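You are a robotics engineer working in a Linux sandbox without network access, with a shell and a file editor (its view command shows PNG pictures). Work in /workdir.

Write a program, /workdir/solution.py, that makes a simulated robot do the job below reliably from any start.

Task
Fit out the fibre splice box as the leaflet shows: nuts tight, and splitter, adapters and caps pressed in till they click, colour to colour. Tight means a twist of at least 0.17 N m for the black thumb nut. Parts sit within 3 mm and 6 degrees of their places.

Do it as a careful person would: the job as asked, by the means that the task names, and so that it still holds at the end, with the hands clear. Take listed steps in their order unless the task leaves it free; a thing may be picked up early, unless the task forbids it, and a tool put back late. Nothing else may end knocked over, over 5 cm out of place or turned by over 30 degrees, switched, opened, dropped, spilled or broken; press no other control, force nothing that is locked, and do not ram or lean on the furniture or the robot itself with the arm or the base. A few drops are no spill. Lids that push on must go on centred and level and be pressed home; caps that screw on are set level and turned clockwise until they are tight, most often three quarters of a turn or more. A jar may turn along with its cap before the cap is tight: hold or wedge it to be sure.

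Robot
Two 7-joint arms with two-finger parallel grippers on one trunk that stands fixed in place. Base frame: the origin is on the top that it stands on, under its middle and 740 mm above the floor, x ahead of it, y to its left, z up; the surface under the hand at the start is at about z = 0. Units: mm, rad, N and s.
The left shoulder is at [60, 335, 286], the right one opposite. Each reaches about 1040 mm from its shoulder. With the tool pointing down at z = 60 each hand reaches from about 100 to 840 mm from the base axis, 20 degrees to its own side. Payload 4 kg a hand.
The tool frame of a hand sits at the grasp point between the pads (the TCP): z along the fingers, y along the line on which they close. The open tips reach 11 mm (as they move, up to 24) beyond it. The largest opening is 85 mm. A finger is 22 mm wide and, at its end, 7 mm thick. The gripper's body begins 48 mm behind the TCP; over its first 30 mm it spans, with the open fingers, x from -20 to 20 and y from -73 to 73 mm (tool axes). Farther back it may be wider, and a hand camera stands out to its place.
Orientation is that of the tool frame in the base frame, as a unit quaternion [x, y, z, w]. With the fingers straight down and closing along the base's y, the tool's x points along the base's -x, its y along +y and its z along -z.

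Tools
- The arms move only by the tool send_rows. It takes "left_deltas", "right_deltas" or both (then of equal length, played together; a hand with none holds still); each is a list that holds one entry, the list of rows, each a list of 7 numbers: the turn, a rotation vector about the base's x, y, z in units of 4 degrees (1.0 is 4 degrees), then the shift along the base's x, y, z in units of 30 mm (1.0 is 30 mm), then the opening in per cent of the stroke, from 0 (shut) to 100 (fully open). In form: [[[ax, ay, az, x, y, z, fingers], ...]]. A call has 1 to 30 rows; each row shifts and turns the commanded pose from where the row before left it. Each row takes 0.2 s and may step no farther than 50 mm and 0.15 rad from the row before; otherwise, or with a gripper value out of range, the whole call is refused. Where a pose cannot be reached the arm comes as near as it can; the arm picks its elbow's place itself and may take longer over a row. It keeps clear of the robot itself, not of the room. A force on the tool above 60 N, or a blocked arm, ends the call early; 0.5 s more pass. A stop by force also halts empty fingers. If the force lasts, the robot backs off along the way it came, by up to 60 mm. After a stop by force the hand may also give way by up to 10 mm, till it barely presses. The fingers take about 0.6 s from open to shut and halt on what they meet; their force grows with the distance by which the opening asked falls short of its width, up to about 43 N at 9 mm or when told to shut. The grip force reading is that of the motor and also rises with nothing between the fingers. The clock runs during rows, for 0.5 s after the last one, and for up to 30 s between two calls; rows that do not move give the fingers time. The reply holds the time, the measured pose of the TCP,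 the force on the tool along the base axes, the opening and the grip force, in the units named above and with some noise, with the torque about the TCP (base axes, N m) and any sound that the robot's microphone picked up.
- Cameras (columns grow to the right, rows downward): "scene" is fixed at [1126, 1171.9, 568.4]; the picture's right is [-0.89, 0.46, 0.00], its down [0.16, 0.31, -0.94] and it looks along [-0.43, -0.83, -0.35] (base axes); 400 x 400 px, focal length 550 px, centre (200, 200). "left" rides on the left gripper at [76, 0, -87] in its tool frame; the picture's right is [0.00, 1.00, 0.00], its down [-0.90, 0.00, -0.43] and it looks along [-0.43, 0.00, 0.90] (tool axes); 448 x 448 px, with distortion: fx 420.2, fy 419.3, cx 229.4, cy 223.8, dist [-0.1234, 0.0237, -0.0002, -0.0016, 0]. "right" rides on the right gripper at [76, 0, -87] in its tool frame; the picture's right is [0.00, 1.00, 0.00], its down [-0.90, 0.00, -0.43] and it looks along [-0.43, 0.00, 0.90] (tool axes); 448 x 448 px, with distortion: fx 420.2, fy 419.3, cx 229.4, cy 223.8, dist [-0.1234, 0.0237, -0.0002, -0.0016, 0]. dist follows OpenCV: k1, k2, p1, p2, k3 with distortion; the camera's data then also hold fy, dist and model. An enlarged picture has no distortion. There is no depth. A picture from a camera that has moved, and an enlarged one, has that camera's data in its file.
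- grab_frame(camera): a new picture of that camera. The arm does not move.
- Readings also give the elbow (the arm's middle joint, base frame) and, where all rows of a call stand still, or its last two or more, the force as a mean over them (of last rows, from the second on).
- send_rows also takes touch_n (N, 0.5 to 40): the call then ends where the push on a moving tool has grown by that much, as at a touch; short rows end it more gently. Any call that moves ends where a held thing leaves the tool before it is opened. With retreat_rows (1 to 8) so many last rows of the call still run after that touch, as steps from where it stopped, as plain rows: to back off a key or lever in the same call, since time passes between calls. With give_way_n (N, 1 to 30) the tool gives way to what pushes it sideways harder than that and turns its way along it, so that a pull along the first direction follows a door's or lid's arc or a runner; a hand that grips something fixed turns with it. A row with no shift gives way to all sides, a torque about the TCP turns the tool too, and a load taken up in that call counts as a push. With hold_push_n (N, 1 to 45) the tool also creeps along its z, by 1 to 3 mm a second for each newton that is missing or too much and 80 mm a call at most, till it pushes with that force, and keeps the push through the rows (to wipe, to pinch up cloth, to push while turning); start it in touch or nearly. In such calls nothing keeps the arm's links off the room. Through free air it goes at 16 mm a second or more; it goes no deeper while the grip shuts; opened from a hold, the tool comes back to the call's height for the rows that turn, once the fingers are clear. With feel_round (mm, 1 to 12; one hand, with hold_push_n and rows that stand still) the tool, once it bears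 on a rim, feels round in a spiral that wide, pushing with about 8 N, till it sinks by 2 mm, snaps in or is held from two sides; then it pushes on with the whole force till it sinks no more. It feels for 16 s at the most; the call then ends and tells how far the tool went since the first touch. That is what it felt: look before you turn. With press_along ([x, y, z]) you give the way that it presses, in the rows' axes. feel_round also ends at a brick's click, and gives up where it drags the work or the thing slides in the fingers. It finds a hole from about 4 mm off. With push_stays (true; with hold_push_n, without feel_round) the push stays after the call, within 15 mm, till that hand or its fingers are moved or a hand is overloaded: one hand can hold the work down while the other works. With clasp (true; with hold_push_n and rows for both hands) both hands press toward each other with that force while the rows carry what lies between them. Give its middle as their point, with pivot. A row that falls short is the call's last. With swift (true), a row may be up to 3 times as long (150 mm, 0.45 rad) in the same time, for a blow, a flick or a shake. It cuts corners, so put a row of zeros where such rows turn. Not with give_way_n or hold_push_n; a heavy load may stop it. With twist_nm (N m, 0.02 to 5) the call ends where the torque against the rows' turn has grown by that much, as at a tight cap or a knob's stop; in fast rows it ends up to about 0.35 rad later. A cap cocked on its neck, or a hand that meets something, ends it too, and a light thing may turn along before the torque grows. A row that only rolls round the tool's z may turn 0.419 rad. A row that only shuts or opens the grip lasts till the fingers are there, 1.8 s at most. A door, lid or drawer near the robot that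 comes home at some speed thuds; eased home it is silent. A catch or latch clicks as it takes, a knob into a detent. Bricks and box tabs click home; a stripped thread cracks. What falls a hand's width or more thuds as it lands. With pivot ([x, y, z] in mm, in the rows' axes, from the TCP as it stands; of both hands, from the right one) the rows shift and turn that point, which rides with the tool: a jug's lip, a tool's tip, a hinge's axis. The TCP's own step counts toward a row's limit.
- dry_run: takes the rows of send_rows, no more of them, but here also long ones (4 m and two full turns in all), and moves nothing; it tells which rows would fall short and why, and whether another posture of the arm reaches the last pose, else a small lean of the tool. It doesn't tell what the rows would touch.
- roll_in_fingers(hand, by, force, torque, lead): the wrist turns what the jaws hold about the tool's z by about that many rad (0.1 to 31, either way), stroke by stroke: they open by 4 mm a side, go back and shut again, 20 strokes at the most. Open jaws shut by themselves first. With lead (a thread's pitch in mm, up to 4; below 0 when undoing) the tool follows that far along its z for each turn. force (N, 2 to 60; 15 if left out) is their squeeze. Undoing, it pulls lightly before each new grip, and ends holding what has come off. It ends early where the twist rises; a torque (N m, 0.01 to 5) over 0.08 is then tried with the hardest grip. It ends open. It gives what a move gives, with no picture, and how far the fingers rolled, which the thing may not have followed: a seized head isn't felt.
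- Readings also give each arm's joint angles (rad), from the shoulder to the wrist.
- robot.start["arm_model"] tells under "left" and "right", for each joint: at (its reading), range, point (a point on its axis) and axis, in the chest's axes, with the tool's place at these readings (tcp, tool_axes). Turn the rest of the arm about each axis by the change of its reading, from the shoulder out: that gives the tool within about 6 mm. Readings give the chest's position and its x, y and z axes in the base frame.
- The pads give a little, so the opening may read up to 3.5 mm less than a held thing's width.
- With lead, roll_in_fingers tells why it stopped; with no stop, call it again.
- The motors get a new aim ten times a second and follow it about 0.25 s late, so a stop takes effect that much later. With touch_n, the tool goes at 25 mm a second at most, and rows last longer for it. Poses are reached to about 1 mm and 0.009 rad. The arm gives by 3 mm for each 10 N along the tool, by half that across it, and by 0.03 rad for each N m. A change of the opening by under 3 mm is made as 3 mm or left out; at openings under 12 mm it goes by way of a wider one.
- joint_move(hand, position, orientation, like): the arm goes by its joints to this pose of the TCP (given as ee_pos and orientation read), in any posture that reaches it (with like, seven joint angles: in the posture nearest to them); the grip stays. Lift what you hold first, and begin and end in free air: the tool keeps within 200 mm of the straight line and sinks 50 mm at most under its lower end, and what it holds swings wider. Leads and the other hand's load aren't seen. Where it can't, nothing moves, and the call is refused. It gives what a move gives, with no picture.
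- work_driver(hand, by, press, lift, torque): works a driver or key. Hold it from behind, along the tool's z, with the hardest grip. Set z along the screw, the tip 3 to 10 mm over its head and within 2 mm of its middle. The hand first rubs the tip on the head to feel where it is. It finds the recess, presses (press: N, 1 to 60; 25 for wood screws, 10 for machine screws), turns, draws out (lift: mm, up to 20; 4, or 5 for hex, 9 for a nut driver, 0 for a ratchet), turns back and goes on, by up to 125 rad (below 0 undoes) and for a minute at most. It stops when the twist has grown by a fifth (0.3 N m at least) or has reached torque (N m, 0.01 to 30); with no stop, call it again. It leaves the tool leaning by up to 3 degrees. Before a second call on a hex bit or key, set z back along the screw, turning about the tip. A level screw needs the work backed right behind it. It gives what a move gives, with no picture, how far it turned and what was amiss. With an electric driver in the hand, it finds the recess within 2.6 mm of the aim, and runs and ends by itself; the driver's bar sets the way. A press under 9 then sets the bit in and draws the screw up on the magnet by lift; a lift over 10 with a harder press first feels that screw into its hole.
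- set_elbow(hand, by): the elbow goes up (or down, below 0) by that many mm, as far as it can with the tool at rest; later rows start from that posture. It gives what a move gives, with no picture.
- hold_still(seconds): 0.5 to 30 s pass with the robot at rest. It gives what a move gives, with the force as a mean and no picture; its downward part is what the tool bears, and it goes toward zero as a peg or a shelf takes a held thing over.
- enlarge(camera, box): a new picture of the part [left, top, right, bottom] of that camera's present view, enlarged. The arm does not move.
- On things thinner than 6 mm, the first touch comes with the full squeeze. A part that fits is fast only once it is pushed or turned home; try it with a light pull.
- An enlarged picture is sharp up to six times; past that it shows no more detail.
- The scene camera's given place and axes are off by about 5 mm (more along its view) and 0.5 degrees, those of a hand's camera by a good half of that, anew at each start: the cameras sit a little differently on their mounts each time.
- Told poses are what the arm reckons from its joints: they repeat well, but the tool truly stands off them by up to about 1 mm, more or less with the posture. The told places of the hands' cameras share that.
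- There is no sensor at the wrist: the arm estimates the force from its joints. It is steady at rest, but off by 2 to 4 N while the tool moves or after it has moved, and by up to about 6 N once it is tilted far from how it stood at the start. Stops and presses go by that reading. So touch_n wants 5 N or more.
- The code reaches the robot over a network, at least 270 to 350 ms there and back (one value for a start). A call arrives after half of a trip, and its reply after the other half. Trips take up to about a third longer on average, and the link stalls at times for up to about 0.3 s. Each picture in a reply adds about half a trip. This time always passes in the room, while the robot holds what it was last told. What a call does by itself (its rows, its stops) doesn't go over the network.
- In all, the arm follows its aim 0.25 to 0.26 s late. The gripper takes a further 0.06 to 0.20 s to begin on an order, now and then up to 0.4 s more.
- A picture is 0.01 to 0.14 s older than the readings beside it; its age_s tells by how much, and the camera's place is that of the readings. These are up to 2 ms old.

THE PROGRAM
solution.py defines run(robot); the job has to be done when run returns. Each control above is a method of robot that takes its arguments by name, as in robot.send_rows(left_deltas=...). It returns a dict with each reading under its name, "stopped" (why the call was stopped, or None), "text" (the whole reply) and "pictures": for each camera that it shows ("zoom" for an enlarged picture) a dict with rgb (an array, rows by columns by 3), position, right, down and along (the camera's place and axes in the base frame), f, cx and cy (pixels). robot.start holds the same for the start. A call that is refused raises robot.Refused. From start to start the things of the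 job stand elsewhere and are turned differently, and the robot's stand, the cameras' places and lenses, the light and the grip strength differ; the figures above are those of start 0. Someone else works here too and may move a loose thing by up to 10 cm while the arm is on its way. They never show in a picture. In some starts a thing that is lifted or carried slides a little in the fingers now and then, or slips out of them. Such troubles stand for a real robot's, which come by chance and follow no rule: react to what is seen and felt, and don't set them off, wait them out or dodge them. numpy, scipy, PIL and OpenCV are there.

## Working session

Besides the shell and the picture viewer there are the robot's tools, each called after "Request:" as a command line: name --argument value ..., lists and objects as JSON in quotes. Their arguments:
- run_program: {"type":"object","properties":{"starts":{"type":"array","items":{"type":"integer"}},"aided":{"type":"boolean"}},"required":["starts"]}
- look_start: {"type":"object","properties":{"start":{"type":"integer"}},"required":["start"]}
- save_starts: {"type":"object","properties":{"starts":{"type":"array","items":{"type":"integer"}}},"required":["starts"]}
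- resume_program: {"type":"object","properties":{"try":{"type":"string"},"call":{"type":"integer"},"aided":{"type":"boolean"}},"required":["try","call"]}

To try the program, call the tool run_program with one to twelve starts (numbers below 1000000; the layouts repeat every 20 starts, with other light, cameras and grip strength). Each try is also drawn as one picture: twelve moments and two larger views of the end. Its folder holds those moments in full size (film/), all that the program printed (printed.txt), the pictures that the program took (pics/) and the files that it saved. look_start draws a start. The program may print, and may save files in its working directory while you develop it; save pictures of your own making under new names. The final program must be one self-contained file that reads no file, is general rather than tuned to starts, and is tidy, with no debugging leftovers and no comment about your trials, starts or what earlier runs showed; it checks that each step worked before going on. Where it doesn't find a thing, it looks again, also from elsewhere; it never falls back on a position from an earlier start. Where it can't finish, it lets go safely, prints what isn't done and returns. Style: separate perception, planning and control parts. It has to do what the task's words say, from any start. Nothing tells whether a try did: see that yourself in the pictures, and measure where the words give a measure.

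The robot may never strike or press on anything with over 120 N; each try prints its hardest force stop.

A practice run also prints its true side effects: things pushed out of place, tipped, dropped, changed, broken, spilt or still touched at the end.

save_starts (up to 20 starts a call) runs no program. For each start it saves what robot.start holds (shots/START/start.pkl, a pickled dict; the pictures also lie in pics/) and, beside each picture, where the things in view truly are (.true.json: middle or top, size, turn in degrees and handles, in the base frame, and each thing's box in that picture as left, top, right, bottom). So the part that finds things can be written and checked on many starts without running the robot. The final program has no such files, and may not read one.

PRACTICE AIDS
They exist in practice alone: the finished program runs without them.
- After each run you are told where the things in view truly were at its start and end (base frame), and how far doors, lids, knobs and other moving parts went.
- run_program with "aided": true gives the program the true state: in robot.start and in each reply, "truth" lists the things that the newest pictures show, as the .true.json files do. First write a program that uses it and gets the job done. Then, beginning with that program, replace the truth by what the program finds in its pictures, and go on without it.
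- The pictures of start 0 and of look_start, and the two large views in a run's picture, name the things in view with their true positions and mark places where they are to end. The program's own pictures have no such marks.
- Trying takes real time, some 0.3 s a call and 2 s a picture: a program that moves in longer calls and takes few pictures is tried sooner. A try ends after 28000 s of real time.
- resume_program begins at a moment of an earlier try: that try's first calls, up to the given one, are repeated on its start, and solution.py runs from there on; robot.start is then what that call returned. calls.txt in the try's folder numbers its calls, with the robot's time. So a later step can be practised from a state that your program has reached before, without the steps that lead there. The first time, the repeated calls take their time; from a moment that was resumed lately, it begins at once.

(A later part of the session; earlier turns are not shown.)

```bash
cd /workdir && cat src/30_planning.py
```

```text
# ======================================================================================
# Planning
# ======================================================================================

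@dataclass(eq=False)
class Step:
    """One part of the leaflet: where it goes in the box, and how it is fixed there."""
    shape: Shape
    seat: np.ndarray    # the part's pose in the box's frame
    entry: float        # how far above its seat the part first meets the box
    fixing: str = "lay"     # "lay", "press" or "screw"
    tight: float = 0    # how far above its seat it stops until it is pressed or screwed

    @property
    def inside(self):
        """The height above its seat below which the part has surely found its way in."""
        return self.tight + np.clip(0.6 * (self.entry - self.tight), 2, 3.5)


def leaflet():
    steps = [Step(CASSETTES[colour], shift(*STACK, z), STUD_TOP + 6 - z) for colour, z in (("blue", 26), ("orange", 38), ("green", 50))]
    steps += [Step(COVER, shift(*STACK, 58), 13)]
    steps += [Step(NUT, shift(*stud, 67), 9, "screw", 6.5) for stud in STUDS]
    steps += [Step(DRUM, shift(*PEG, FLOOR + 13), 18), Step(SPLITTER, shift(*CRADLE, FLOOR + 10), 5, "press", 1)]
    steps += [Step(GROMMET, shift(*notch, FLOOR + 13), 14) for notch in NOTCHES]
    steps += [Step(ADAPTERS[colour], shift(*port, PANEL_TOP + 6), 12, "press", 5) for colour, port in PORTS.items()]
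    return steps + [Step(CAPS[colour], shift(*port, PANEL_TOP + 20.5), 10.5, "press", 1.5) for colour, port in PORTS.items()]


# ---- What an arm can reach ----

class Reach:
    """An arm's kinematics with the elbow up, which is enough to tell the poses that it can take."""

    def __init__(self, start, hand):
        model = start["arm_model"][hand]
        chest = frame(np.array(start["chest axes"]).T, start["chest position"])
        chain = apply(chest, [*np.array(model["point"])[[1, 3, 5]], model["tcp"]])
        self.shoulder = chain[0]
        self.upper, self.fore, self.hand = np.linalg.norm(np.diff(chain, axis=0), axis=1)
        self.side = np.sign(self.shoulder[1])

    def joints(self, pose):
        """The angles of the shoulder's lift, the elbow, and the wrist's roll, bend and spin, or None."""
        x, y, z = apply(pose, (0, 0, -self.hand)) - self.shoulder
        cosine = (x * x + y * y + z * z - self.upper ** 2 - self.fore ** 2) / (2 * self.upper * self.fore)
        if abs(cosine) >= 1:
            return None
        elbow = math.acos(cosine)
        lift = math.atan2(math.hypot(x, y), z) - math.atan2(self.fore * math.sin(elbow), self.upper + self.fore * cosine)
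        forearm = twist([0, 0, 0, 0, 0, math.atan2(y, x)]) @ twist([0, 0, 0, 0, lift + elbow, 0])
        wrist = forearm[:3, :3].T @ pose[:3, :3]
        return (lift, elbow, math.atan2(wrist[1, 2], wrist[0, 2]), math.acos(np.clip(wrist[2, 2], -1, 1)),
                math.atan2(-wrist[2, 1], wrist[2, 0]))

    def strain(self, pose, spin_limit=2.65):
        """Zero for a pose that is easy to take, more near the joints' ends, and infinite beyond them."""
        joints = self.joints(pose)
        if joints is None:
            return math.inf
        lift, elbow, roll, bend, spin = joints
        spare = np.array([lift - 0.1, elbow - 0.3, 2.47 - elbow, 2.6 - abs(roll), bend - 0.2, 1.98 - bend, spin_limit - abs(spin)])
        return math.inf if spare.min() < 0 else float(np.maximum(0, 1 - spare / (0.2, 0.3, 0.15, 0.5, 0.3, 0.2, 0.6)).sum())

    def crossing(self, pose):
        """A cost for reaching over to the other arm's side, above all close by the trunk."""
        x, y = pose[0, 3], -self.side * pose[1, 3]
        return y / 600 + 6 * (y > 0.6 * x)

    def swing_and_yaw(self, pose, spin):
        """Splits a tool's turn into a lean and a yaw, and counts the yaw's full turns as the wrist's spin does."""
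        axis = np.cross((0, 0, -1), pose[:3, 2])
        swing = unit(axis) * math.radians(angle_between((0, 0, -1), pose[:3, 2]))
        yaw = heading(twist([0, 0, 0, *-swing])[:3, :3] @ -pose[:3, 0])
        expected = heading(apply(pose, (0, 0, -self.hand)) - self.shoulder) + 180 - math.degrees(spin)
        return np.r_[swing, yaw + 360 * round((expected - yaw) / 360)]


# ---- Keeping clear of things ----

class Room:
    """The things that are in the way, as a cloud of points."""

    def __init__(self, things):
        self.points = np.vstack([apply(thing.pose, thing.shape.skin) for thing in things])

    def clearance(self, thing, most=20):
        """About how near the thing comes to anything but the table, up to `most`."""
        points = apply(inverse(thing.pose), self.points)
        for solid in thing.shape.solids:
            low, high = solid.bounds
            near = points[np.all((points > low - most) & (points < high + most), axis=1)]
            if len(near):
                most = min(most, solid.depth(near).min())
            if most < 0:
                break
        return most


def lowest(thing):
    return apply(thing.pose, thing.shape.corners)[:, 2].min()


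def gripper(pose, gap):
    return Thing(gripper_shape(round(gap)), pose)


def backed(pose, length):
    """The tool pose drawn back along its fingers."""
    return pose @ shift(0, 0, -length)


# ---- Routes ----

ROW_SHIFT, ROW_TURN = 45, 8


def line(start, goal, row_shift=ROW_SHIFT):
    """The poses of a straight move, one for each row."""
    change = untwist(inverse(start) @ goal)
    count = max(1, math.ceil(distance(start, goal) / row_shift), math.ceil(math.degrees(np.linalg.norm(change[3:])) / ROW_TURN))
    return [start @ twist(change * k / count) for k in range(1, count + 1)]


def descent(goal, step, start):
    """The poses that lower a part from the height `start` to below its seat, slowly where it may meet something."""
    heights = [start]
    while heights[-1] > step.tight - 9:
        near = abs(heights[-1] - step.entry) < 3.5 or heights[-1] < step.tight + 5
        heights.append(heights[-1] - (1.5 if near else 4))
    return [raised(goal, height) for height in heights[1:]]


def routes(reach, start, spin, goal, carried, room):
    """Ways from one pose in free air to another, the lowest first. `carried` are the things in the tool's frame."""
    def clearance(pose):
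        return min(min(room.clearance(thing), lowest(thing)) for thing in (item.at(pose @ item.pose) for item in carried))

    if reach.strain(goal, 2.9) == math.inf:
        return
    first, last = reach.swing_and_yaw(start, spin), reach.swing_and_yaw(goal, reach.joints(goal)[-1])
    needed = min(15, clearance(start) - 1, clearance(goal) - 1)
    turning = np.linalg.norm(np.degrees(last[:3] - first[:3])) + abs(last[3] - first[3])
    open_place = reach.shoulder[:2] + (420, -60 * reach.side)
    for height, detour in itertools.product((0, 130, 190, 260, 340), (False, True)):
        high = [at_height(pose, max(height, pose[2, 3])) for pose in (start, goal)]
        corners = [high[0][:3, 3], *[np.r_[open_place, max(high[0][2, 3], high[1][2, 3])]] * detour, high[1][:3, 3]]
        lengths = np.r_[0, np.cumsum(np.linalg.norm(np.diff(corners, axis=0), axis=1) + 1e-6)]
        shares = np.linspace(0, 1, max(math.ceil(lengths[-1] / ROW_SHIFT), math.ceil(turning / ROW_TURN), 1) + 1)[1:]
        across = []
        for share in shares:
            place = [np.interp(share * lengths[-1], lengths, column) for column in np.transpose(corners)]
            *swing, yaw = first + share * (last - first)
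            across.append(twist([*place, *swing]) @ fingers_down(0, 0, 0, yaw))
        rise = line(start, high[0]) + [high[0]] if distance(start, high[0]) > 1 else []
        fall = [high[1]] + line(high[1], goal) if distance(goal, high[1]) > 1 else []
        poses = rise + across + fall
        if all(reach.strain(pose, 4) < math.inf for pose in poses[2:]) and all(clearance(pose) >= needed for pose in poses):
            yield poses


# ---- Grips ----

@dataclass(eq=False)
class Grip:
    tool: np.ndarray    # the tool's pose in the part's frame
    width: float
    cost: float = 0.0
    may_lean: bool = True

    @property
    def from_above(self):
        """Whether the fingers point the way that the part goes into the box, give or take a little."""
        return self.tool[2, 2] < -0.97

    def turned(self, pose):
        return replace(self, tool=pose @ self.tool)

    def leaning(self, degrees):
        """The grip leant about its closing line, with the finger tips no deeper than before."""
        tip = finger_reach(self.width)
        lean = shift(0, 0, tip - 11 * abs(math.sin(math.radians(degrees)))) @ turn("y", degrees) @ shift(0, 0, -tip)
        return replace(self, tool=self.tool @ lean, cost=self.cost + abs(degrees) / 8)


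X, Y, Z = np.eye(3)


def pinch(width, closing, approach, depth, middle=(0, 0, 0), cost=0.0, may_lean=True):
    """The two grips whose finger tips reach `depth` past `middle`, with the camera on either side."""
    origin = middle + approach * (depth - finger_reach(width))
    return [Grip(frame(np.c_[np.cross(y, approach), y, approach], origin), width, cost, may_lean) for y in (closing, -closing)]


def side_pinches(width, depth, pad_end):
    """Grips on a round part that lies on its side: one that leaves its top to the other hand, and a plain one."""
    return pinch(width, X, -Y, depth, Z * (pad_end - 11), may_lean=False) + pinch(width, X, -Y, depth, cost=0.5)


def cassette_grips():
    return [grip for offset in (0, -15, 15, -30, 30) for approach in (-Z, Z)
            for grip in pinch(56, Y, approach, 4, X * offset, abs(offset) / 15)]


GRIPS = {
    "cassette": cassette_grips(),
    "cover": pinch(12, Y, -Z, -3.5) + pinch(50, X, -Z, -3.5, cost=2),
    "nut": pinch(24, Y, -Z, 4.5) + pinch(24, Y, -Z, -0.5, cost=2) + side_pinches(24, 8, -1.5),
    "drum": pinch(44, Y, -Z, 11) + pinch(44, Y, -Z, -2, cost=3) + side_pinches(44, 12, -1),
    "splitter": pinch(60, X, -Z, 1.5) + pinch(14, Y, -Z, 1.5, cost=1) + pinch(14, Y, Z, 7)
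                + pinch(20, Z, Y, 4.5) + pinch(20, Z, -Y, 4.5) + pinch(60, X, Y, 4.5, cost=2) + pinch(60, X, -Y, 4.5, cost=2),
    "grommet": pinch(15, X, -Z, 7) + pinch(24, Y, -Z, -4.5, cost=1.5) + pinch(15, X, -Z, -3, cost=1.5)
               + pinch(24, Y, X, 5, Z * -11, may_lean=False) + pinch(15, X, -Y, 8, Z * -11, may_lean=False),
    "adapter": pinch(14, Y, -Z, -6.8, may_lean=False) + pinch(24.5, Y, -Z, 4, cost=2) + pinch(16, Y, Z, -6.8) + side_pinches(24.5, 8, 4.5)
               + pinch(35, Z, -Y, 4, cost=4),
    "cap": pinch(21, Y, -Z, 5.5) + pinch(21, Y, -Z, -0.5, cost=2) + pinch(21, Y, Z, -1.5) + side_pinches(21, 7, -1.5),
}


def spins(shape, step=15):
    """The turns about its z that leave a part looking the same."""
    return [turn("z", degrees) for degrees in range(0, 360, step if shape.round else 180)]


def grips_along(shape, direction, least_cosine):
    """The shape's grips whose fingers point about this way in its frame."""
    grips = []
    for grip in GRIPS[shape.kind]:
        if shape.round and abs(grip.tool[2, 2]) > 0.9:
            grips += [grip.turned(turn("z", degrees)) for degrees in range(0, 180, 15)]
        elif shape.round:
            grips.append(grip.turned(turn("z", heading(direction) - heading(grip.tool[:3, 2]))))
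        else:
            grips.append(grip)
    return [grip for grip in grips if grip.tool[:3, 2] @ direction > least_cosine]


def roomy_opening(room, tool, width, plays=(14, 10, 7)):
    """The opening at which the fingers best go round a part, and a cost for how tight that is."""
    best = (width + plays[-1], math.inf)
    if lowest(gripper(tool, width)) > 1.2 and room.clearance(gripper(tool, width), 1) > 0.3:
        for play in plays:
            clearance = min(room.clearance(gripper(pose, width + play), 8) for pose in (tool, backed(tool, 25)))
            cost = 3 / min(clearance, play / 2 - 1) - 0.5 if clearance > 0.3 else math.inf
            if cost < best[1]:
                best = (width + play, cost)
            if clearance >= play / 2 - 1:
                break
    return best


LOOK_BACK = 85      # how far the hand stands back from a grip to look at the part
LIFT = 55           # how far a part is first lifted
LOOK_HEIGHT = 125   # the TCP's height for a look at the box


def placings(reach, room, seat, shape, grip):
    """The tool poses that put the held part on its seat, with their costs, the best first."""
    found = []
    for spin in spins(shape) if grip.from_above else ():
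        tool = seat @ spin @ grip.tool
        strain = reach.strain(tool) + reach.strain(at_height(tool, LOOK_HEIGHT))
        if strain < math.inf:
            found.append((strain + 0.1 * abs(reach.joints(tool)[-1]), tool))
    found.sort(key=lambda option: option[0])
    return ((cost, tool) for cost, tool in found if roomy_opening(room, tool, grip.width, (8,))[1] < 4)


def handover_grips(shape, grip):
    """The grips that the other hand can take on a held part, the best first."""
    giver = Room([gripper(grip.tool, grip.width)])
    found = []
    for other in GRIPS[shape.kind]:
        for option in [other.turned(spin) for spin in spins(shape, 90)[:2]] if shape.round else [other]:
            if option.tool[2, 2] < min(grip.tool[2, 2], 0) - 0.7:
                clearance = min(giver.clearance(gripper(backed(option.tool, back), option.width + 10), 2) for back in (0, 20, 50))
                crossed = abs(option.tool[:3, 1] @ grip.tool[:3, 1]) < 0.5
                if clearance > 0.8:
                    found.append((option.cost + crossed + option.tool[:3, 0] @ -grip.tool[:3, 2] * 0.5, option))
    return [option for _, option in sorted(found, key=lambda pair: pair[0])]


def handover_poses(giver, taker, room, places, grip, other):
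    """Poses of the part in which one arm can hand it to the other."""
    across, down = unit(grip.tool[:3, 2] - other.tool[:3, 2]), grip.tool[:3, 2] + other.tool[:3, 2]
    down = unit(down) if np.linalg.norm(down) > 0.3 else -grip.tool[:3, 0]
    axes = frame(np.c_[np.cross(-giver.side * across, -down), -giver.side * across, -down])
    for place, (yaw, pitch) in itertools.product(places, ((0, 0), (20, 0), (-20, 0), (0, -20))):
        pose = shift(*place) @ turn("z", yaw) @ turn("y", pitch) @ inverse(axes)
        tools = [(reach, backed(pose @ hold.tool, back)) for reach, hold in ((giver, grip), (taker, other)) for back in (0, LOOK_BACK)]
        if all(reach.strain(tool) < 0.8 for reach, tool in tools) and \
                all(min(room.clearance(gripper(tool, 70)), lowest(gripper(tool, 70))) >= 15 for _, tool in tools):
            yield pose


@dataclass(eq=False)
class Pick:
    hand: str
    grip: Grip
    tool: np.ndarray
    opening: float

    def resembles(self, other, degrees):
        turned = np.linalg.norm(untwist(inverse(self.tool) @ other.tool)[3:])
        return self.hand == other.hand and distance(self.tool, other.tool) < 20 and turned < math.radians(degrees)


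def picks(thing, seat, reaches, room, poses):
    """The ways to pick a part up, the best first. `poses` tells where the hands are."""
    down = thing.pose[:3, :3].T @ -Z
    queue = []
    for plain in grips_along(thing.shape, down, 0.85):
        for lean in (0, 10, -10, 20, -20, 30, -30, 40, -40) if plain.may_lean else (0,):
            grip = plain.leaning(lean)
            tool = thing.pose @ grip.tool
            tool = raised(tool, max(0, 2 - lowest(gripper(tool, grip.width))))
            for hand, reach in reaches.items():
                cost = grip.cost + reach.strain(tool) + reach.strain(backed(tool, LOOK_BACK))
                cost += angle_between(poses[hand][:3, 0], tool[:3, 0]) / 360 + reach.crossing(tool)
                if cost < math.inf:
                    queue.append((cost, len(queue), False, Pick(hand, replace(grip, tool=inverse(thing.pose) @ tool), tool, 0)))
    heapq.heapify(queue)
    while queue:
        cost, number, rated, pick = heapq.heappop(queue)
        if rated:
            yield pick
            continue
        pick.opening, tightness = roomy_opening(room, pick.tool, pick.grip.width)
        if tightness < math.inf:
            if next(placings(reaches[pick.hand], room, seat, thing.shape, pick.grip), None) is None:
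                cost += 2 if handover_grips(thing.shape, pick.grip) else 5
            heapq.heappush(queue, (cost + tightness, number, True, pick))


def free_places(table, room, reach):
    """Points on bare table in easy reach, the roomiest first."""
    points = np.array([(x, y * reach.side, 0) for x in range(330, 640, 20) for y in range(-120, 420, 20)], float)
    outer = cv2.distanceTransform(table.top, cv2.DIST_L2, 3) * table.STEP
    gaps = cKDTree(room.points[:, :2]).query(points[:, :2])[0]
    rooms = np.minimum(gaps, outer[table.cells(points)] - 15)
    merit = np.minimum(rooms, 70) - 0.08 * np.linalg.norm(points[:, :2] - (480, 150 * reach.side), axis=1)
    return [points[k] for k in np.argsort(-merit) if rooms[k] > 25]


def settings_down(reach, room, places, shape, grip):
    """Poses in which the held part can be set down on the table, upright where the grip allows it."""
    rests = [(rest, spin) for rest in shape.rests for spin in spins(shape, 5)]
    rest, spin = min(rests, key=lambda pair: (pair[0] @ pair[1] @ grip.tool)[2, 2] - 0.1 * (pair[0] is UPRIGHT))
    lying = resting(shape, rest @ spin)
    for place in places[:60]:
        poses = [shift(*place) @ turn("z", yaw) @ lying for yaw in range(0, 360, 30)]
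        for pose in sorted(poses, key=lambda pose: reach.strain(pose @ grip.tool)):
            tool = pose @ grip.tool
            if reach.strain(tool) + reach.strain(raised(tool, LOOK_BACK)) < 1.5 and room.clearance(Thing(shape, pose)) >= 18 \
                    and room.clearance(gripper(tool, grip.width + 14)) > 6:
                yield pose
```

```bash
cd /workdir && sed -n 1,300p src/40_control.py
```

```text
# ======================================================================================
# Control
# ======================================================================================

FULL_GAP = 85.2
TOUCH = 8           # N
HARDEST = 48        # N
GIVE = 0.4          # mm that the arm gives for each N, at the least
THREAD = 1.1        # mm that a nut sinks in a turn
PATIENCE = 7        # tries at one step
TWISTS = (0.22, 0.3)    # N m: to run a nut down, and then to make sure of it


class Trouble(Exception):
    """Something did not go as planned; the step may be tried again."""


class Lost(Trouble):
    """A thing is no longer where it was last known to be."""

    def __init__(self, thing, how):
        super().__init__(f"the {thing.shape.name} {how}")
        self.thing = thing


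def around(thing, margin):
    """The corners of a block that holds the thing with a margin."""
    low, high = thing.shape.corners.min(axis=0) - margin, thing.shape.corners.max(axis=0) + margin
    return apply(thing.pose, list(itertools.product(*zip(low, high))))


class Arm:
    """One arm with its gripper and camera, and what it holds. `aim` is the pose that it was last told."""

    def __init__(self, robot, readings, hand):
        self.robot, self.readings, self.hand = robot, readings, hand
        self.reach, self.camera = Reach(robot.start, hand), Camera()
        self.lens = robot.start["pictures"][hand]
        axes = np.array([self.lens[name] for name in ("right", "down", "along")]).T
        self.mount = inverse(self.pose) @ frame(axes, self.lens["position"])
        self.aim, self.opening = self.pose, self.gap
        self.shape = self.grip = None
        self.snapped = False    # whether a snap has been heard since this was last cleared

    def reading(self, name):
        return np.array(self.readings[f"{self.hand}_{name}"], float)

    @property
    def pose(self):
        return frame(Rotation.from_quat(self.reading("orientation")).as_matrix(), self.reading("ee_pos"))

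    @property
    def gap(self):
        return float(self.reading("finger_gap"))

    @property
    def held(self):
        return Thing(self.shape, self.pose @ inverse(self.grip.tool))

    @property
    def body(self):
        return gripper(self.pose, self.grip.width - 1 if self.grip else self.gap)

    def call(self, control, **arguments):
        try:
            reply = getattr(self.robot, control)(**arguments)
        except self.robot.Refused as refusal:
            raise Trouble(f"the robot refused {control}: {refusal}") from refusal
        self.readings.update(reply)
        self.snapped |= "snap" in reply["text"]
        return reply

    # ---- Moving ----

    def rows(self, poses):
        rows = []
        for before, after in zip([self.aim, *poses], poses):
            change = Rotation.from_matrix(after[:3, :3] @ before[:3, :3].T).as_rotvec(degrees=True)
            rows.append([*(change / 4).tolist(), *((after - before)[:3, 3] / 30).tolist(), 100 * min(self.opening / FULL_GAP, 1)])
        return {f"{self.hand}_deltas": [rows]}

    def can_follow(self, poses):
        some = poses[::-math.ceil(len(poses) / 30)][::-1]
        try:
            return "fall short" not in self.robot.dry_run(**self.rows(some))["text"]
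        except self.robot.Refused:
            return False

    def send(self, poses, **options):
        """Moves through the poses and gives the last reply. Any stop but an asked-for touch is trouble."""
        for first in range(0, len(poses), 30):
            some = poses[first:first + 30]
            reply = self.call("send_rows", **self.rows(some), **options)
            touched = "as much as was asked" in (reply["stopped"] or "")
            fault = "out of reach" if "out of reach" in reply["text"] else not touched and reply["stopped"]
            if touched:
                self.aim = at_height(some[-1], self.pose[2, 3]) if some[-1][2, 2] < -0.99 else self.pose
            else:
                self.aim = self.pose if fault else some[-1]
            self.check_hold()
            if fault:
                raise Trouble(f"the {self.hand} arm {fault}")
            if touched:
                break
        return reply

    def glide(self, poses):
        """Moves through free air, and learns from where it arrives how far the arm stands off its aim."""
        self.send(poses + poses[-1:])
        self.aim = self.aim @ twist(0.5 * untwist(inverse(self.aim) @ self.pose))

    def move(self, goal, row_shift=25):
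        self.glide(line(self.aim, goal, row_shift))

    def feel(self, poses, touch=TOUCH):
        """Moves through the poses, and tells whether the tool met something on the way. It is left unloaded."""
        met = self.send(poses + poses[-1:], touch_n=touch)["stopped"]
        if not met and self.pose[2, 3] > self.aim[2, 3] + 3:
            met = self.send([at_height(self.aim, self.pose[2, 3])])
        return bool(met)

    def press(self, lowest_height):
        """Pushes down harder and harder, until something snaps or the tool has sunk below a height.

        Under load the arm also strays outward, which would cock the part, so the aim follows the sideways force."""
        start, place = self.aim, self.pose[:3, 3]
        inward = unit((self.reach.shoulder - place) * (1, 1, 0))
        for _ in range(24):
            force = self.reading("wrist_force")
            if self.snapped or self.pose[2, 3] < lowest_height or force[2] > HARDEST:
                break
            down = min(4, GIVE * (HARDEST + 6 - force[2]))
            aside = 0.15 * down * inward + 0.3 * force + 0.3 * (place - self.pose[:3, 3])
            self.send(line(self.aim, shift(*aside[:2], -down) @ self.aim, 3))
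        self.send(line(self.aim, at_height(start, self.pose[2, 3]), 10))

    def withdraw(self, height):
        """Draws the hand out from among the things, along its fingers or else straight up."""
        length = min(height - self.aim[2, 3], 100)
        for goal in (backed(self.aim, length), raised(self.aim, length), backed(self.aim, length / 2)) if length > 5 else ():
            if goal[2, 3] > self.aim[2, 3] - 5 and self.can_follow(line(self.aim, goal)):
                self.move(goal)
                return

    # ---- Holding ----

    def set_opening(self, opening):
        self.opening = opening
        self.send([self.aim])

    def fits(self, grip, tolerance):
        return abs(self.gap + 0.8 - grip.width) < tolerance

    def check_hold(self):
        if self.shape and not self.fits(self.grip, 4):
            lost, self.shape, self.grip = self.held, None, None
            raise Lost(lost, "left the fingers")

    def take(self, thing, grip):
        """Shuts the fingers on a part; tells whether it is between them, and else opens them again."""
        opening = self.opening
        self.set_opening(0)
        if self.fits(grip, 2.5):
            self.shape, self.grip = thing.shape, replace(grip, tool=inverse(thing.pose) @ self.pose)
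        else:
            self.set_opening(opening)
        return self.shape is not None

    def let_go(self, play=8):
        width, self.shape, self.grip = self.grip.width, None, None
        self.set_opening(width + play)

    # ---- Looking ----

    def look(self, points=None):
        """A view of the camera's whole field, or enlarged to these points."""
        size = self.lens["rgb"].shape[0]
        box = [0, 0, size, size]
        if points is not None:
            local = apply(inverse(self.pose @ self.mount @ self.camera.correction), points)
            flat = local[:, :2] / np.maximum(local[:, 2:], 1)
            flat *= 1 + self.lens.get("dist", [0])[0] * np.minimum((flat ** 2).sum(axis=1, keepdims=True), 1)
            pixels = flat * self.lens["f"] + (self.lens["cx"], self.lens["cy"])
            side = int(np.clip(np.ptp(pixels, axis=0).max(), 80, size))
            left, top = np.clip((pixels.min(axis=0) + pixels.max(axis=0) - side) / 2, 0, size - side).astype(int).tolist()
            box = [left, top, left + side, top + side]
        return View(self.robot.enlarge(camera=self.hand, box=box)["pictures"]["zoom"], self.camera, self.body)

    def measure_held(self, tolerance=2.2):
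        """Finds where the part sits in the fingers, which has to be about where it was thought to sit."""
        thing = fit_held(self.look(around(self.held, 12)), self.held, self.pose)
        if thing is None or has_slid(self.held, thing, tolerance):
            raise Trouble(f"the {self.shape.name} has slid in the fingers")
        self.grip = replace(self.grip, tool=inverse(thing.pose) @ self.pose)


class Bench:
    """The two arms, what is known of the things on the table, and the moves that find them."""

    # Places and headings for a look over the table, as for the left hand; each survey takes the next set.
    SURVEYS = (((390, 100, 180), (340, 30, 90), (590, 30, 90), (600, 300, 90), (450, 330, 150)),
               ((330, 230, 200), (420, 120, 130), (520, 0, 60), (660, 130, 90), (560, 400, 120), (360, 400, 170)))

    def __init__(self, robot):
        readings = dict(robot.start)
        self.arms = {hand: Arm(robot, readings, hand) for hand in HANDS}
        self.surveys = itertools.cycle(self.SURVEYS)
        self.box = self.table = None
        self.fixtures, self.stock = [], []
        self.fitted = []    # in the box's frame

    def other(self, arm):
        return next(other for other in self.arms.values() if other is not arm)

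    def contents(self):
        return [item.at(self.box.pose @ item.pose) for item in self.fitted]

    def known(self):
        return [self.box, *self.contents(), *self.fixtures]

    def room(self, without=None):
        return Room([thing for thing in self.known() + self.stock if thing is not without])

    # ---- Getting about ----

    def route(self, arm, goal, opening=None, beside=False, then=()):
        """A way to a pose in free air from which the arm can go on through the poses `then`, or None.

        Unless the hands are to meet, the other one first makes room."""
        other = self.other(arm)
        if not beside and distance(other.pose, self.parking(other)) > 20:
            self.park(other)
        carried = [gripper(np.eye(4), max(arm.gap, opening or 0))]
        if arm.shape:
            carried.append(Thing(arm.shape, inverse(arm.grip.tool)))
        things = [other.body] + (self.known() + self.stock if self.box else [])
        ways = routes(arm.reach, arm.aim, arm.reading("joint angles")[6] * arm.reach.side, goal, carried, Room(things))
        return next((poses for poses in itertools.islice(ways, 4) if arm.can_follow([*poses, *then])), None)

    def try_travel(self, arm, goal, opening=None, beside=False, then=()):
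        poses = self.route(arm, goal, opening, beside, then)
        if poses:
            arm.opening = opening or arm.opening
            arm.glide(poses + [goal])
        return bool(poses)

    def travel(self, arm, goal, opening=None, beside=False):
        if not self.try_travel(arm, goal, opening, beside):
            raise Trouble(f"the {arm.hand} hand found no way to {goal[:3, 3].round()}")

    @staticmethod
    def parking(arm):
        return fingers_down(470, 480 * arm.reach.side, 320, 120 * arm.reach.side)

    def park(self, arm):
        self.travel(arm, self.parking(arm), beside=True)

    # ---- Looking ----

    def view_from(self, arm, x, y, z, yaw):
        return [arm.look()] if self.try_travel(arm, fingers_down(x, y, z, yaw), FULL_GAP) else []

    def survey(self, wanted):
        """Looks over the whole table for the box, the fixtures and the wanted shapes."""
        for arm in self.arms.values():
            if self.box is None:
                arm.move(at_height(arm.aim, 340), ROW_SHIFT)
        places = next(self.surveys)
        views = [view for arm in self.arms.values() for x, y, yaw in places
                 for view in self.view_from(arm, x, y * arm.reach.side, 340, yaw * arm.reach.side)]
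        for arm in self.arms.values():
            own = [view for view in views if view.camera is arm.camera]
            if own:
                arm.camera.table_hue = table_hue(own)
        box = find_box(views, self.fitted)
        if box is None:
            raise Trouble("the box was not found")
        self.box = box
        if self.table is None:
            self.learn_bench(views)
        self.stock = take_stock(views, TableMap(views), wanted, self.known())

    def learn_bench(self, views):
        """Finds the fixtures in the first survey, and sets the cameras right by the box."""
        board = find_board(TableMap(views), self.box)
        if board is None:
            self.box = None
            raise Trouble("the leaflet's board was not found")
        self.fixtures = [board]
        for arm in reversed(self.arms.values()):
            self.calibrate(arm)
        self.table = TableMap(views)
        board = find_board(self.table, self.box) or board
        self.fixtures = [thing for thing in (board, find_rack(self.table, views, self.box, board)) if thing]

    def calibrate(self, arm):
        (x, y), side = self.box.pose[:2, 3], arm.reach.side
        views = [view for dx, dy, z, yaw in ((40, 50, 190, 70), (40, -50, 190, 70), (0, 0, 160, 160), (20, 0, 190, 250))
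                 for view in self.view_from(arm, x + dx, y + dy * side, z, yaw * side)]
```

```bash
cd /workdir && sed -n 300,600p src/40_control.py
```

```text
                 for view in self.view_from(arm, x + dx, y + dy * side, z, yaw * side)]
        box = learn_mount(arm.camera, views, self.box)
        if box is None:
            raise Trouble(f"the {arm.hand} camera did not see the box well")
        self.box = box

    def search(self, thing):
        """Looks for a part round about where it last was, and puts it back into the stock if it is found."""
        x, y = thing.pose[:2, 3]
        arm, views = self.arms["left" if y > 0 else "right"], []
        for yaw in (90, 150, 30, 200):
            reach = min(1, 650 / math.hypot(x, y))
            if len(views) < 2:
                views += self.view_from(arm, max(x * reach, 300), y * reach, 270, yaw * arm.reach.side)
        self.stock += take_stock(views, self.table, [thing.shape], self.known() + self.stock)

    def inspect(self, arm, tool, thing):
        """Looks closely at a part from both sides of a grip; gives it as it is seen, or None."""
        views = []
        for aside in sorted((35, -35), key=lambda aside: distance(arm.pose, tool @ shift(0, aside, 0))):
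            if self.try_travel(arm, backed(tool, LOOK_BACK) @ shift(0, aside, 0), FULL_GAP):
                views.append(arm.look(around(thing, 16)))
        if not views:
            self.travel(arm, backed(tool, LOOK_BACK), FULL_GAP)
            views.append(arm.look(around(thing, 16)))
        return recognise(views, thing.pose[:3, 3], [thing.shape], self.known())

    def measure_box(self, view, covers):
        """The box as this view shows it, with the errors of its camera."""
        others = self.contents() + covers
        box, support = fit([view], self.box, slack((3, 3, 0.7), (0.1, 0.1, 1)), others=others, reaches=(2.5, 1.5, 0.8, 0.5, 0.3))
        if support < 0.5:
            raise Lost(self.box, "is not where it was")
        self.box = box.at(levelled(box.pose))
        return box


class Job(Bench):
    """The moves that fit the parts."""

    def __init__(self, robot):
        super().__init__(robot)
        self.steps = leaflet()     # those still to do
        self.spoilt = []    # picks that have failed in the present step

    # ---- Fetching a part ----

    def choose_pick(self, thing, step, room):
        """The best way to pick the thing up that the arm can follow and that has not failed before, or None."""
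        reaches = {hand: arm.reach for hand, arm in self.arms.items()}
        poses = {hand: arm.aim for hand, arm in self.arms.items()}
        refused = []
        for pick in picks(thing, self.box.pose @ step.seat, reaches, room, poses):
            if len(refused) < 12 and not any(pick.resembles(other, 18) for other in self.spoilt + refused):
                if self.route(self.arms[pick.hand], backed(pick.tool, LOOK_BACK), FULL_GAP, then=[pick.tool, raised(pick.tool, LIFT)]):
                    return pick
                refused.append(pick)
        return None

    def sight(self, thing, step):
        """Looks at the thing from close by, until a pick has been planned from where it was looked at."""
        looked = None
        for _ in range(4):
            pick = self.choose_pick(thing, step, self.room(without=thing))
            if looked and (pick is None or pick.resembles(looked, 50)):
                break
            looked = pick or self.choose_pick(thing, step, Room([self.box]))
            if looked is None:
                break
            seen = self.inspect(self.arms[looked.hand], looked.tool, thing)
            if seen is None:
                raise Lost(thing, "is not where it was")
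            thing.pose = seen.pose
        if pick is None:
            self.spoilt.clear()
            raise Lost(thing, "cannot be taken hold of")
        return pick

    def pick_up(self, step):
        things = [thing for thing in self.stock if thing.shape is step.shape]
        thing = min(things, key=lambda thing: distance(thing.pose, self.box.pose @ step.seat))
        pick = self.sight(thing, step)
        arm = self.arms[pick.hand]
        self.spoilt.append(pick)
        self.travel(arm, backed(pick.tool, 50), pick.opening)
        arm.move(backed(pick.tool, 28))
        if arm.feel(line(arm.aim, pick.tool, 4.5)) or not arm.take(thing, pick.grip):
            raise Lost(thing, "did not come between the fingers")
        self.spoilt.pop()
        self.stock.remove(thing)
        arm.measure_held(6)
        arm.move(raised(arm.aim, LIFT), 20)
        return arm

    def offer(self, giver, taker):
        """Brings the two hands together for a handover; gives the grip that the taker is to use, or None."""
        room = self.room()
        places = [place + (0, 0, 110) for place in free_places(self.table, room, giver.reach)[:40]] + [(480, 0, 200)]
        for grip in handover_grips(giver.shape, giver.grip):
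            for pose in itertools.islice(handover_poses(giver.reach, taker.reach, room, places, giver.grip, grip), 3):
                if self.try_travel(giver, pose @ giver.grip.tool) and \
                        self.try_travel(taker, backed(pose @ grip.tool, 70), FULL_GAP, beside=True):
                    return grip
        return None

    def hand_over(self, giver):
        """Passes the part to the other hand, which takes it from its top; gives the arm that then holds it."""
        taker = self.other(giver)
        for _ in range(2):
            grip = self.offer(giver, taker)
            if grip is None:
                break
            giver.measure_held()
            view = taker.look(around(giver.held, 9))
            guess = sweep(view, giver.held, slack((2.5, 2.5, 0), (0, 0, 0)), 0.7, taker.pose[:3, :3], [giver.body])[0]
            thing, _ = fit([view], guess, slack((1, 1, 1), (0.7, 0.7, 0.7)), others=[giver.body], reaches=(1.5, 1, 0.6, 0.4))
            if face_up([view], thing, [giver.body]) is not thing:
                giver.grip = giver.grip.turned(UPSIDE_DOWN)
                continue
            taker.opening = grip.width + 10
            taker.move(backed(thing.pose @ grip.tool, 28))
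            if taker.feel(line(taker.aim, thing.pose @ grip.tool, 4.5)) or not taker.take(thing, grip):
                taker.move(backed(taker.aim, 70))
                giver.send([giver.aim])
                continue
            giver.let_go(14)
            giver.move(backed(giver.aim, 80))
            taker.measure_held(6)
            return taker
        return giver

    def set_down(self, arm):
        room, shape = self.room(), arm.shape
        for pose in itertools.islice(settings_down(arm.reach, room, free_places(self.table, room, arm.reach), shape, arm.grip), 8):
            tool = pose @ arm.grip.tool
            if self.try_travel(arm, raised(tool, LIFT), then=[tool]):
                arm.move(raised(tool, 20))
                arm.feel(line(arm.aim, raised(tool, -3), 2.5), 6)
                self.stock.append(Thing(shape, pose))
                arm.let_go(12)
                arm.withdraw(arm.aim[2, 3] + LIFT)
                return
        raise Trouble(f"there is no room to set the {shape.name} down")

    def placings(self, arm, step):
        return placings(arm.reach, self.room(), self.box.pose @ step.seat, arm.shape, arm.grip)

    def fetch(self, step):
        """Gives the arm that holds the step's part ready to go in."""
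        for _ in range(4):
            arm = self.pick_up(step)
            if not any(self.placings(arm, step)):
                arm = self.hand_over(arm)
            if any(self.placings(arm, step)):
                return arm
            self.set_down(arm)
        raise Trouble(f"the {step.shape.name} could not be turned the right way")

    # ---- Fitting a part ----

    def line_up(self, arm, step):
        """Brings the held part over its place, looks at both, and gives the tool's pose for the part on its seat."""
        for _, tool in itertools.islice(self.placings(arm, step), 4):
            seat = inverse(self.box.pose) @ tool @ inverse(arm.grip.tool)
            if self.try_travel(arm, at_height(tool, LOOK_HEIGHT), then=[tool]):
                arm.measure_held()
                goal = self.measure_box(arm.look(), [arm.held]).pose @ seat @ arm.grip.tool
                if not arm.grip.from_above:
                    break
                return goal
        raise Trouble(f"the {step.shape.name} could not be brought over its place")

    @staticmethod
    def insert(arm, goal, step):
        """Lowers the held part into its place, and presses it if that is its way; tells whether it has gone in."""
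        for aside in ((0, 0), (1, 0), (-1, 0), (0, 1), (0, -1)):
            target = shift(*aside, 0) @ goal
            arm.move(raised(target, step.entry + 4))
            for touch in (TOUCH, 1.5 * TOUCH):
                if not arm.feel(descent(target, step, arm.aim[2, 3] - goal[2, 3]), touch):
                    return False
                if arm.pose[2, 3] - goal[2, 3] < step.inside:
                    if step.fixing == "press":
                        arm.press(goal[2, 3] - 1.5)
                    return step.fixing != "press" or arm.snapped or arm.pose[2, 3] - goal[2, 3] < 2.5
                target = shift(*(goal - arm.pose)[:2, 3], 0) @ target
        return False

    @staticmethod
    def screw_down(arm, goal, step):
        """Turns the nut that has been set on its stud until it is tight, and leaves the fingers open."""
        arm.shape = arm.grip = None
        turned, twists = 0, list(TWISTS)
        while twists and turned < 70:
            first = len(twists) == len(TWISTS)
            reply = arm.call("roll_in_fingers", hand=arm.hand, by=15 if first else 0.5, force=30, torque=twists[0], lead=THREAD)
            turned += reply["fingers rolled"]
            if "twist" in reply["text"] or not first:
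                twists.pop(0)
            arm.aim, arm.opening = arm.pose, arm.gap
            arm.move(at_height(arm.aim, goal[2, 3] + max(0, step.tight - THREAD * turned / math.tau)))
        if twists:
            raise Trouble("the thumb nut does not get tight")

    def press_on_top(self, arm, step):
        """Touches a part's top with the shut fingers and pushes it home if need be; tells whether it is home."""
        top = max(solid.bounds[1][2] for solid in step.shape.solids if solid.bounds[0][1] < 0 < solid.bounds[1][1])
        goal = fingers_down(*apply(self.box.pose @ step.seat, (0, 0, top + finger_reach(0))), heading(-arm.aim[:3, 0]))
        arm.move(raised(goal, step.entry + 25))
        arm.set_opening(0)
        met = arm.feel(descent(goal, step, step.entry + 25))
        if met and step.fixing == "press":
            arm.press(goal[2, 3] - 3)
        home = met and abs(arm.pose[2, 3] - goal[2, 3]) < 2 and (arm.snapped or step.fixing != "press")
        arm.move(raised(goal, step.entry + 25))
        return home

    def sees_seated(self, arm, step):
        arm.withdraw(max(LOOK_HEIGHT, step.seat[2, 3] + 105))
        view = arm.look()
        box = self.measure_box(view, [Thing(step.shape, self.box.pose @ step.seat)])
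        others = [box] + [item.at(box.pose @ item.pose) for item in self.fitted]
        return is_on_seat(view, Thing(step.shape, box.pose @ step.seat), others)

    def put(self, arm, step):
        """Fits the held part, and makes sure of it by ear, eye or touch."""
        arm.snapped = False
        for _ in range(2):
            goal = self.line_up(arm, step)
            if self.insert(arm, goal, step):
                break
            arm.move(at_height(arm.aim, LOOK_HEIGHT))
        else:
            raise Trouble(f"the {step.shape.name} does not go in")
        if step.fixing == "screw":
            self.screw_down(arm, goal, step)
        else:
            arm.let_go()
        fast = arm.snapped or step.fixing != "press"
        if not (fast and self.sees_seated(arm, step)) and not self.press_on_top(arm, step):
            raise Lost(Thing(step.shape, self.box.pose @ step.seat), "is not on its seat")

    # ---- The whole job ----

    def recover(self):
        """Draws both hands back into free air, and sets down whatever they hold."""
        for arm in sorted(self.arms.values(), key=lambda arm: arm.shape is not None):
            arm.withdraw(LOOK_HEIGHT)
            if arm.shape:
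                self.set_down(arm)

    def attempt(self, step, trouble, afresh):
        """Gets over the last trouble, if there was one, and tries the step."""
        if trouble:
            lost = getattr(trouble, "thing", None)
            self.stock = [thing for thing in self.stock if thing is not lost]
            self.recover()
            if lost and lost.shape is not BOX and not afresh:
                self.search(lost)
            afresh = afresh or (lost and lost.shape is BOX)
        if afresh or not any(thing.shape is step.shape for thing in self.stock):
            self.survey([step.shape for step in self.steps])
        if not any(thing.shape is step.shape for thing in self.stock):
            raise Trouble(f"the {step.shape.name} was not found")
        self.put(self.fetch(step), step)

    def work(self):
        """Does the steps in their order, and gives up when one of them has failed too often."""
        trouble, failures = None, 0
        while self.steps and failures < PATIENCE:
            try:
                self.attempt(self.steps[0], trouble, afresh=failures % 3 == 2)
            except Trouble as error:
                print(f"Trying again: {error}.")
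                trouble, failures = error, failures + 1
            else:
                step = self.steps.pop(0)
                self.fitted.append(Thing(step.shape, step.seat))
                self.spoilt.clear()
                trouble, failures = None, 0

    def leave(self):
        """Lets go of whatever is held, and takes the hands away from the work."""
        for action in (self.recover, *(partial(self.park, arm) for arm in self.arms.values())):
            try:
                action()
            except Trouble as error:
                print(f"While leaving: {error}.")


def run(robot):
    job = Job(robot)
    job.work()
    job.leave()
    print("Not done: " + ", ".join(step.shape.name for step in job.steps) if job.steps else "The splice box is fitted out.")
```

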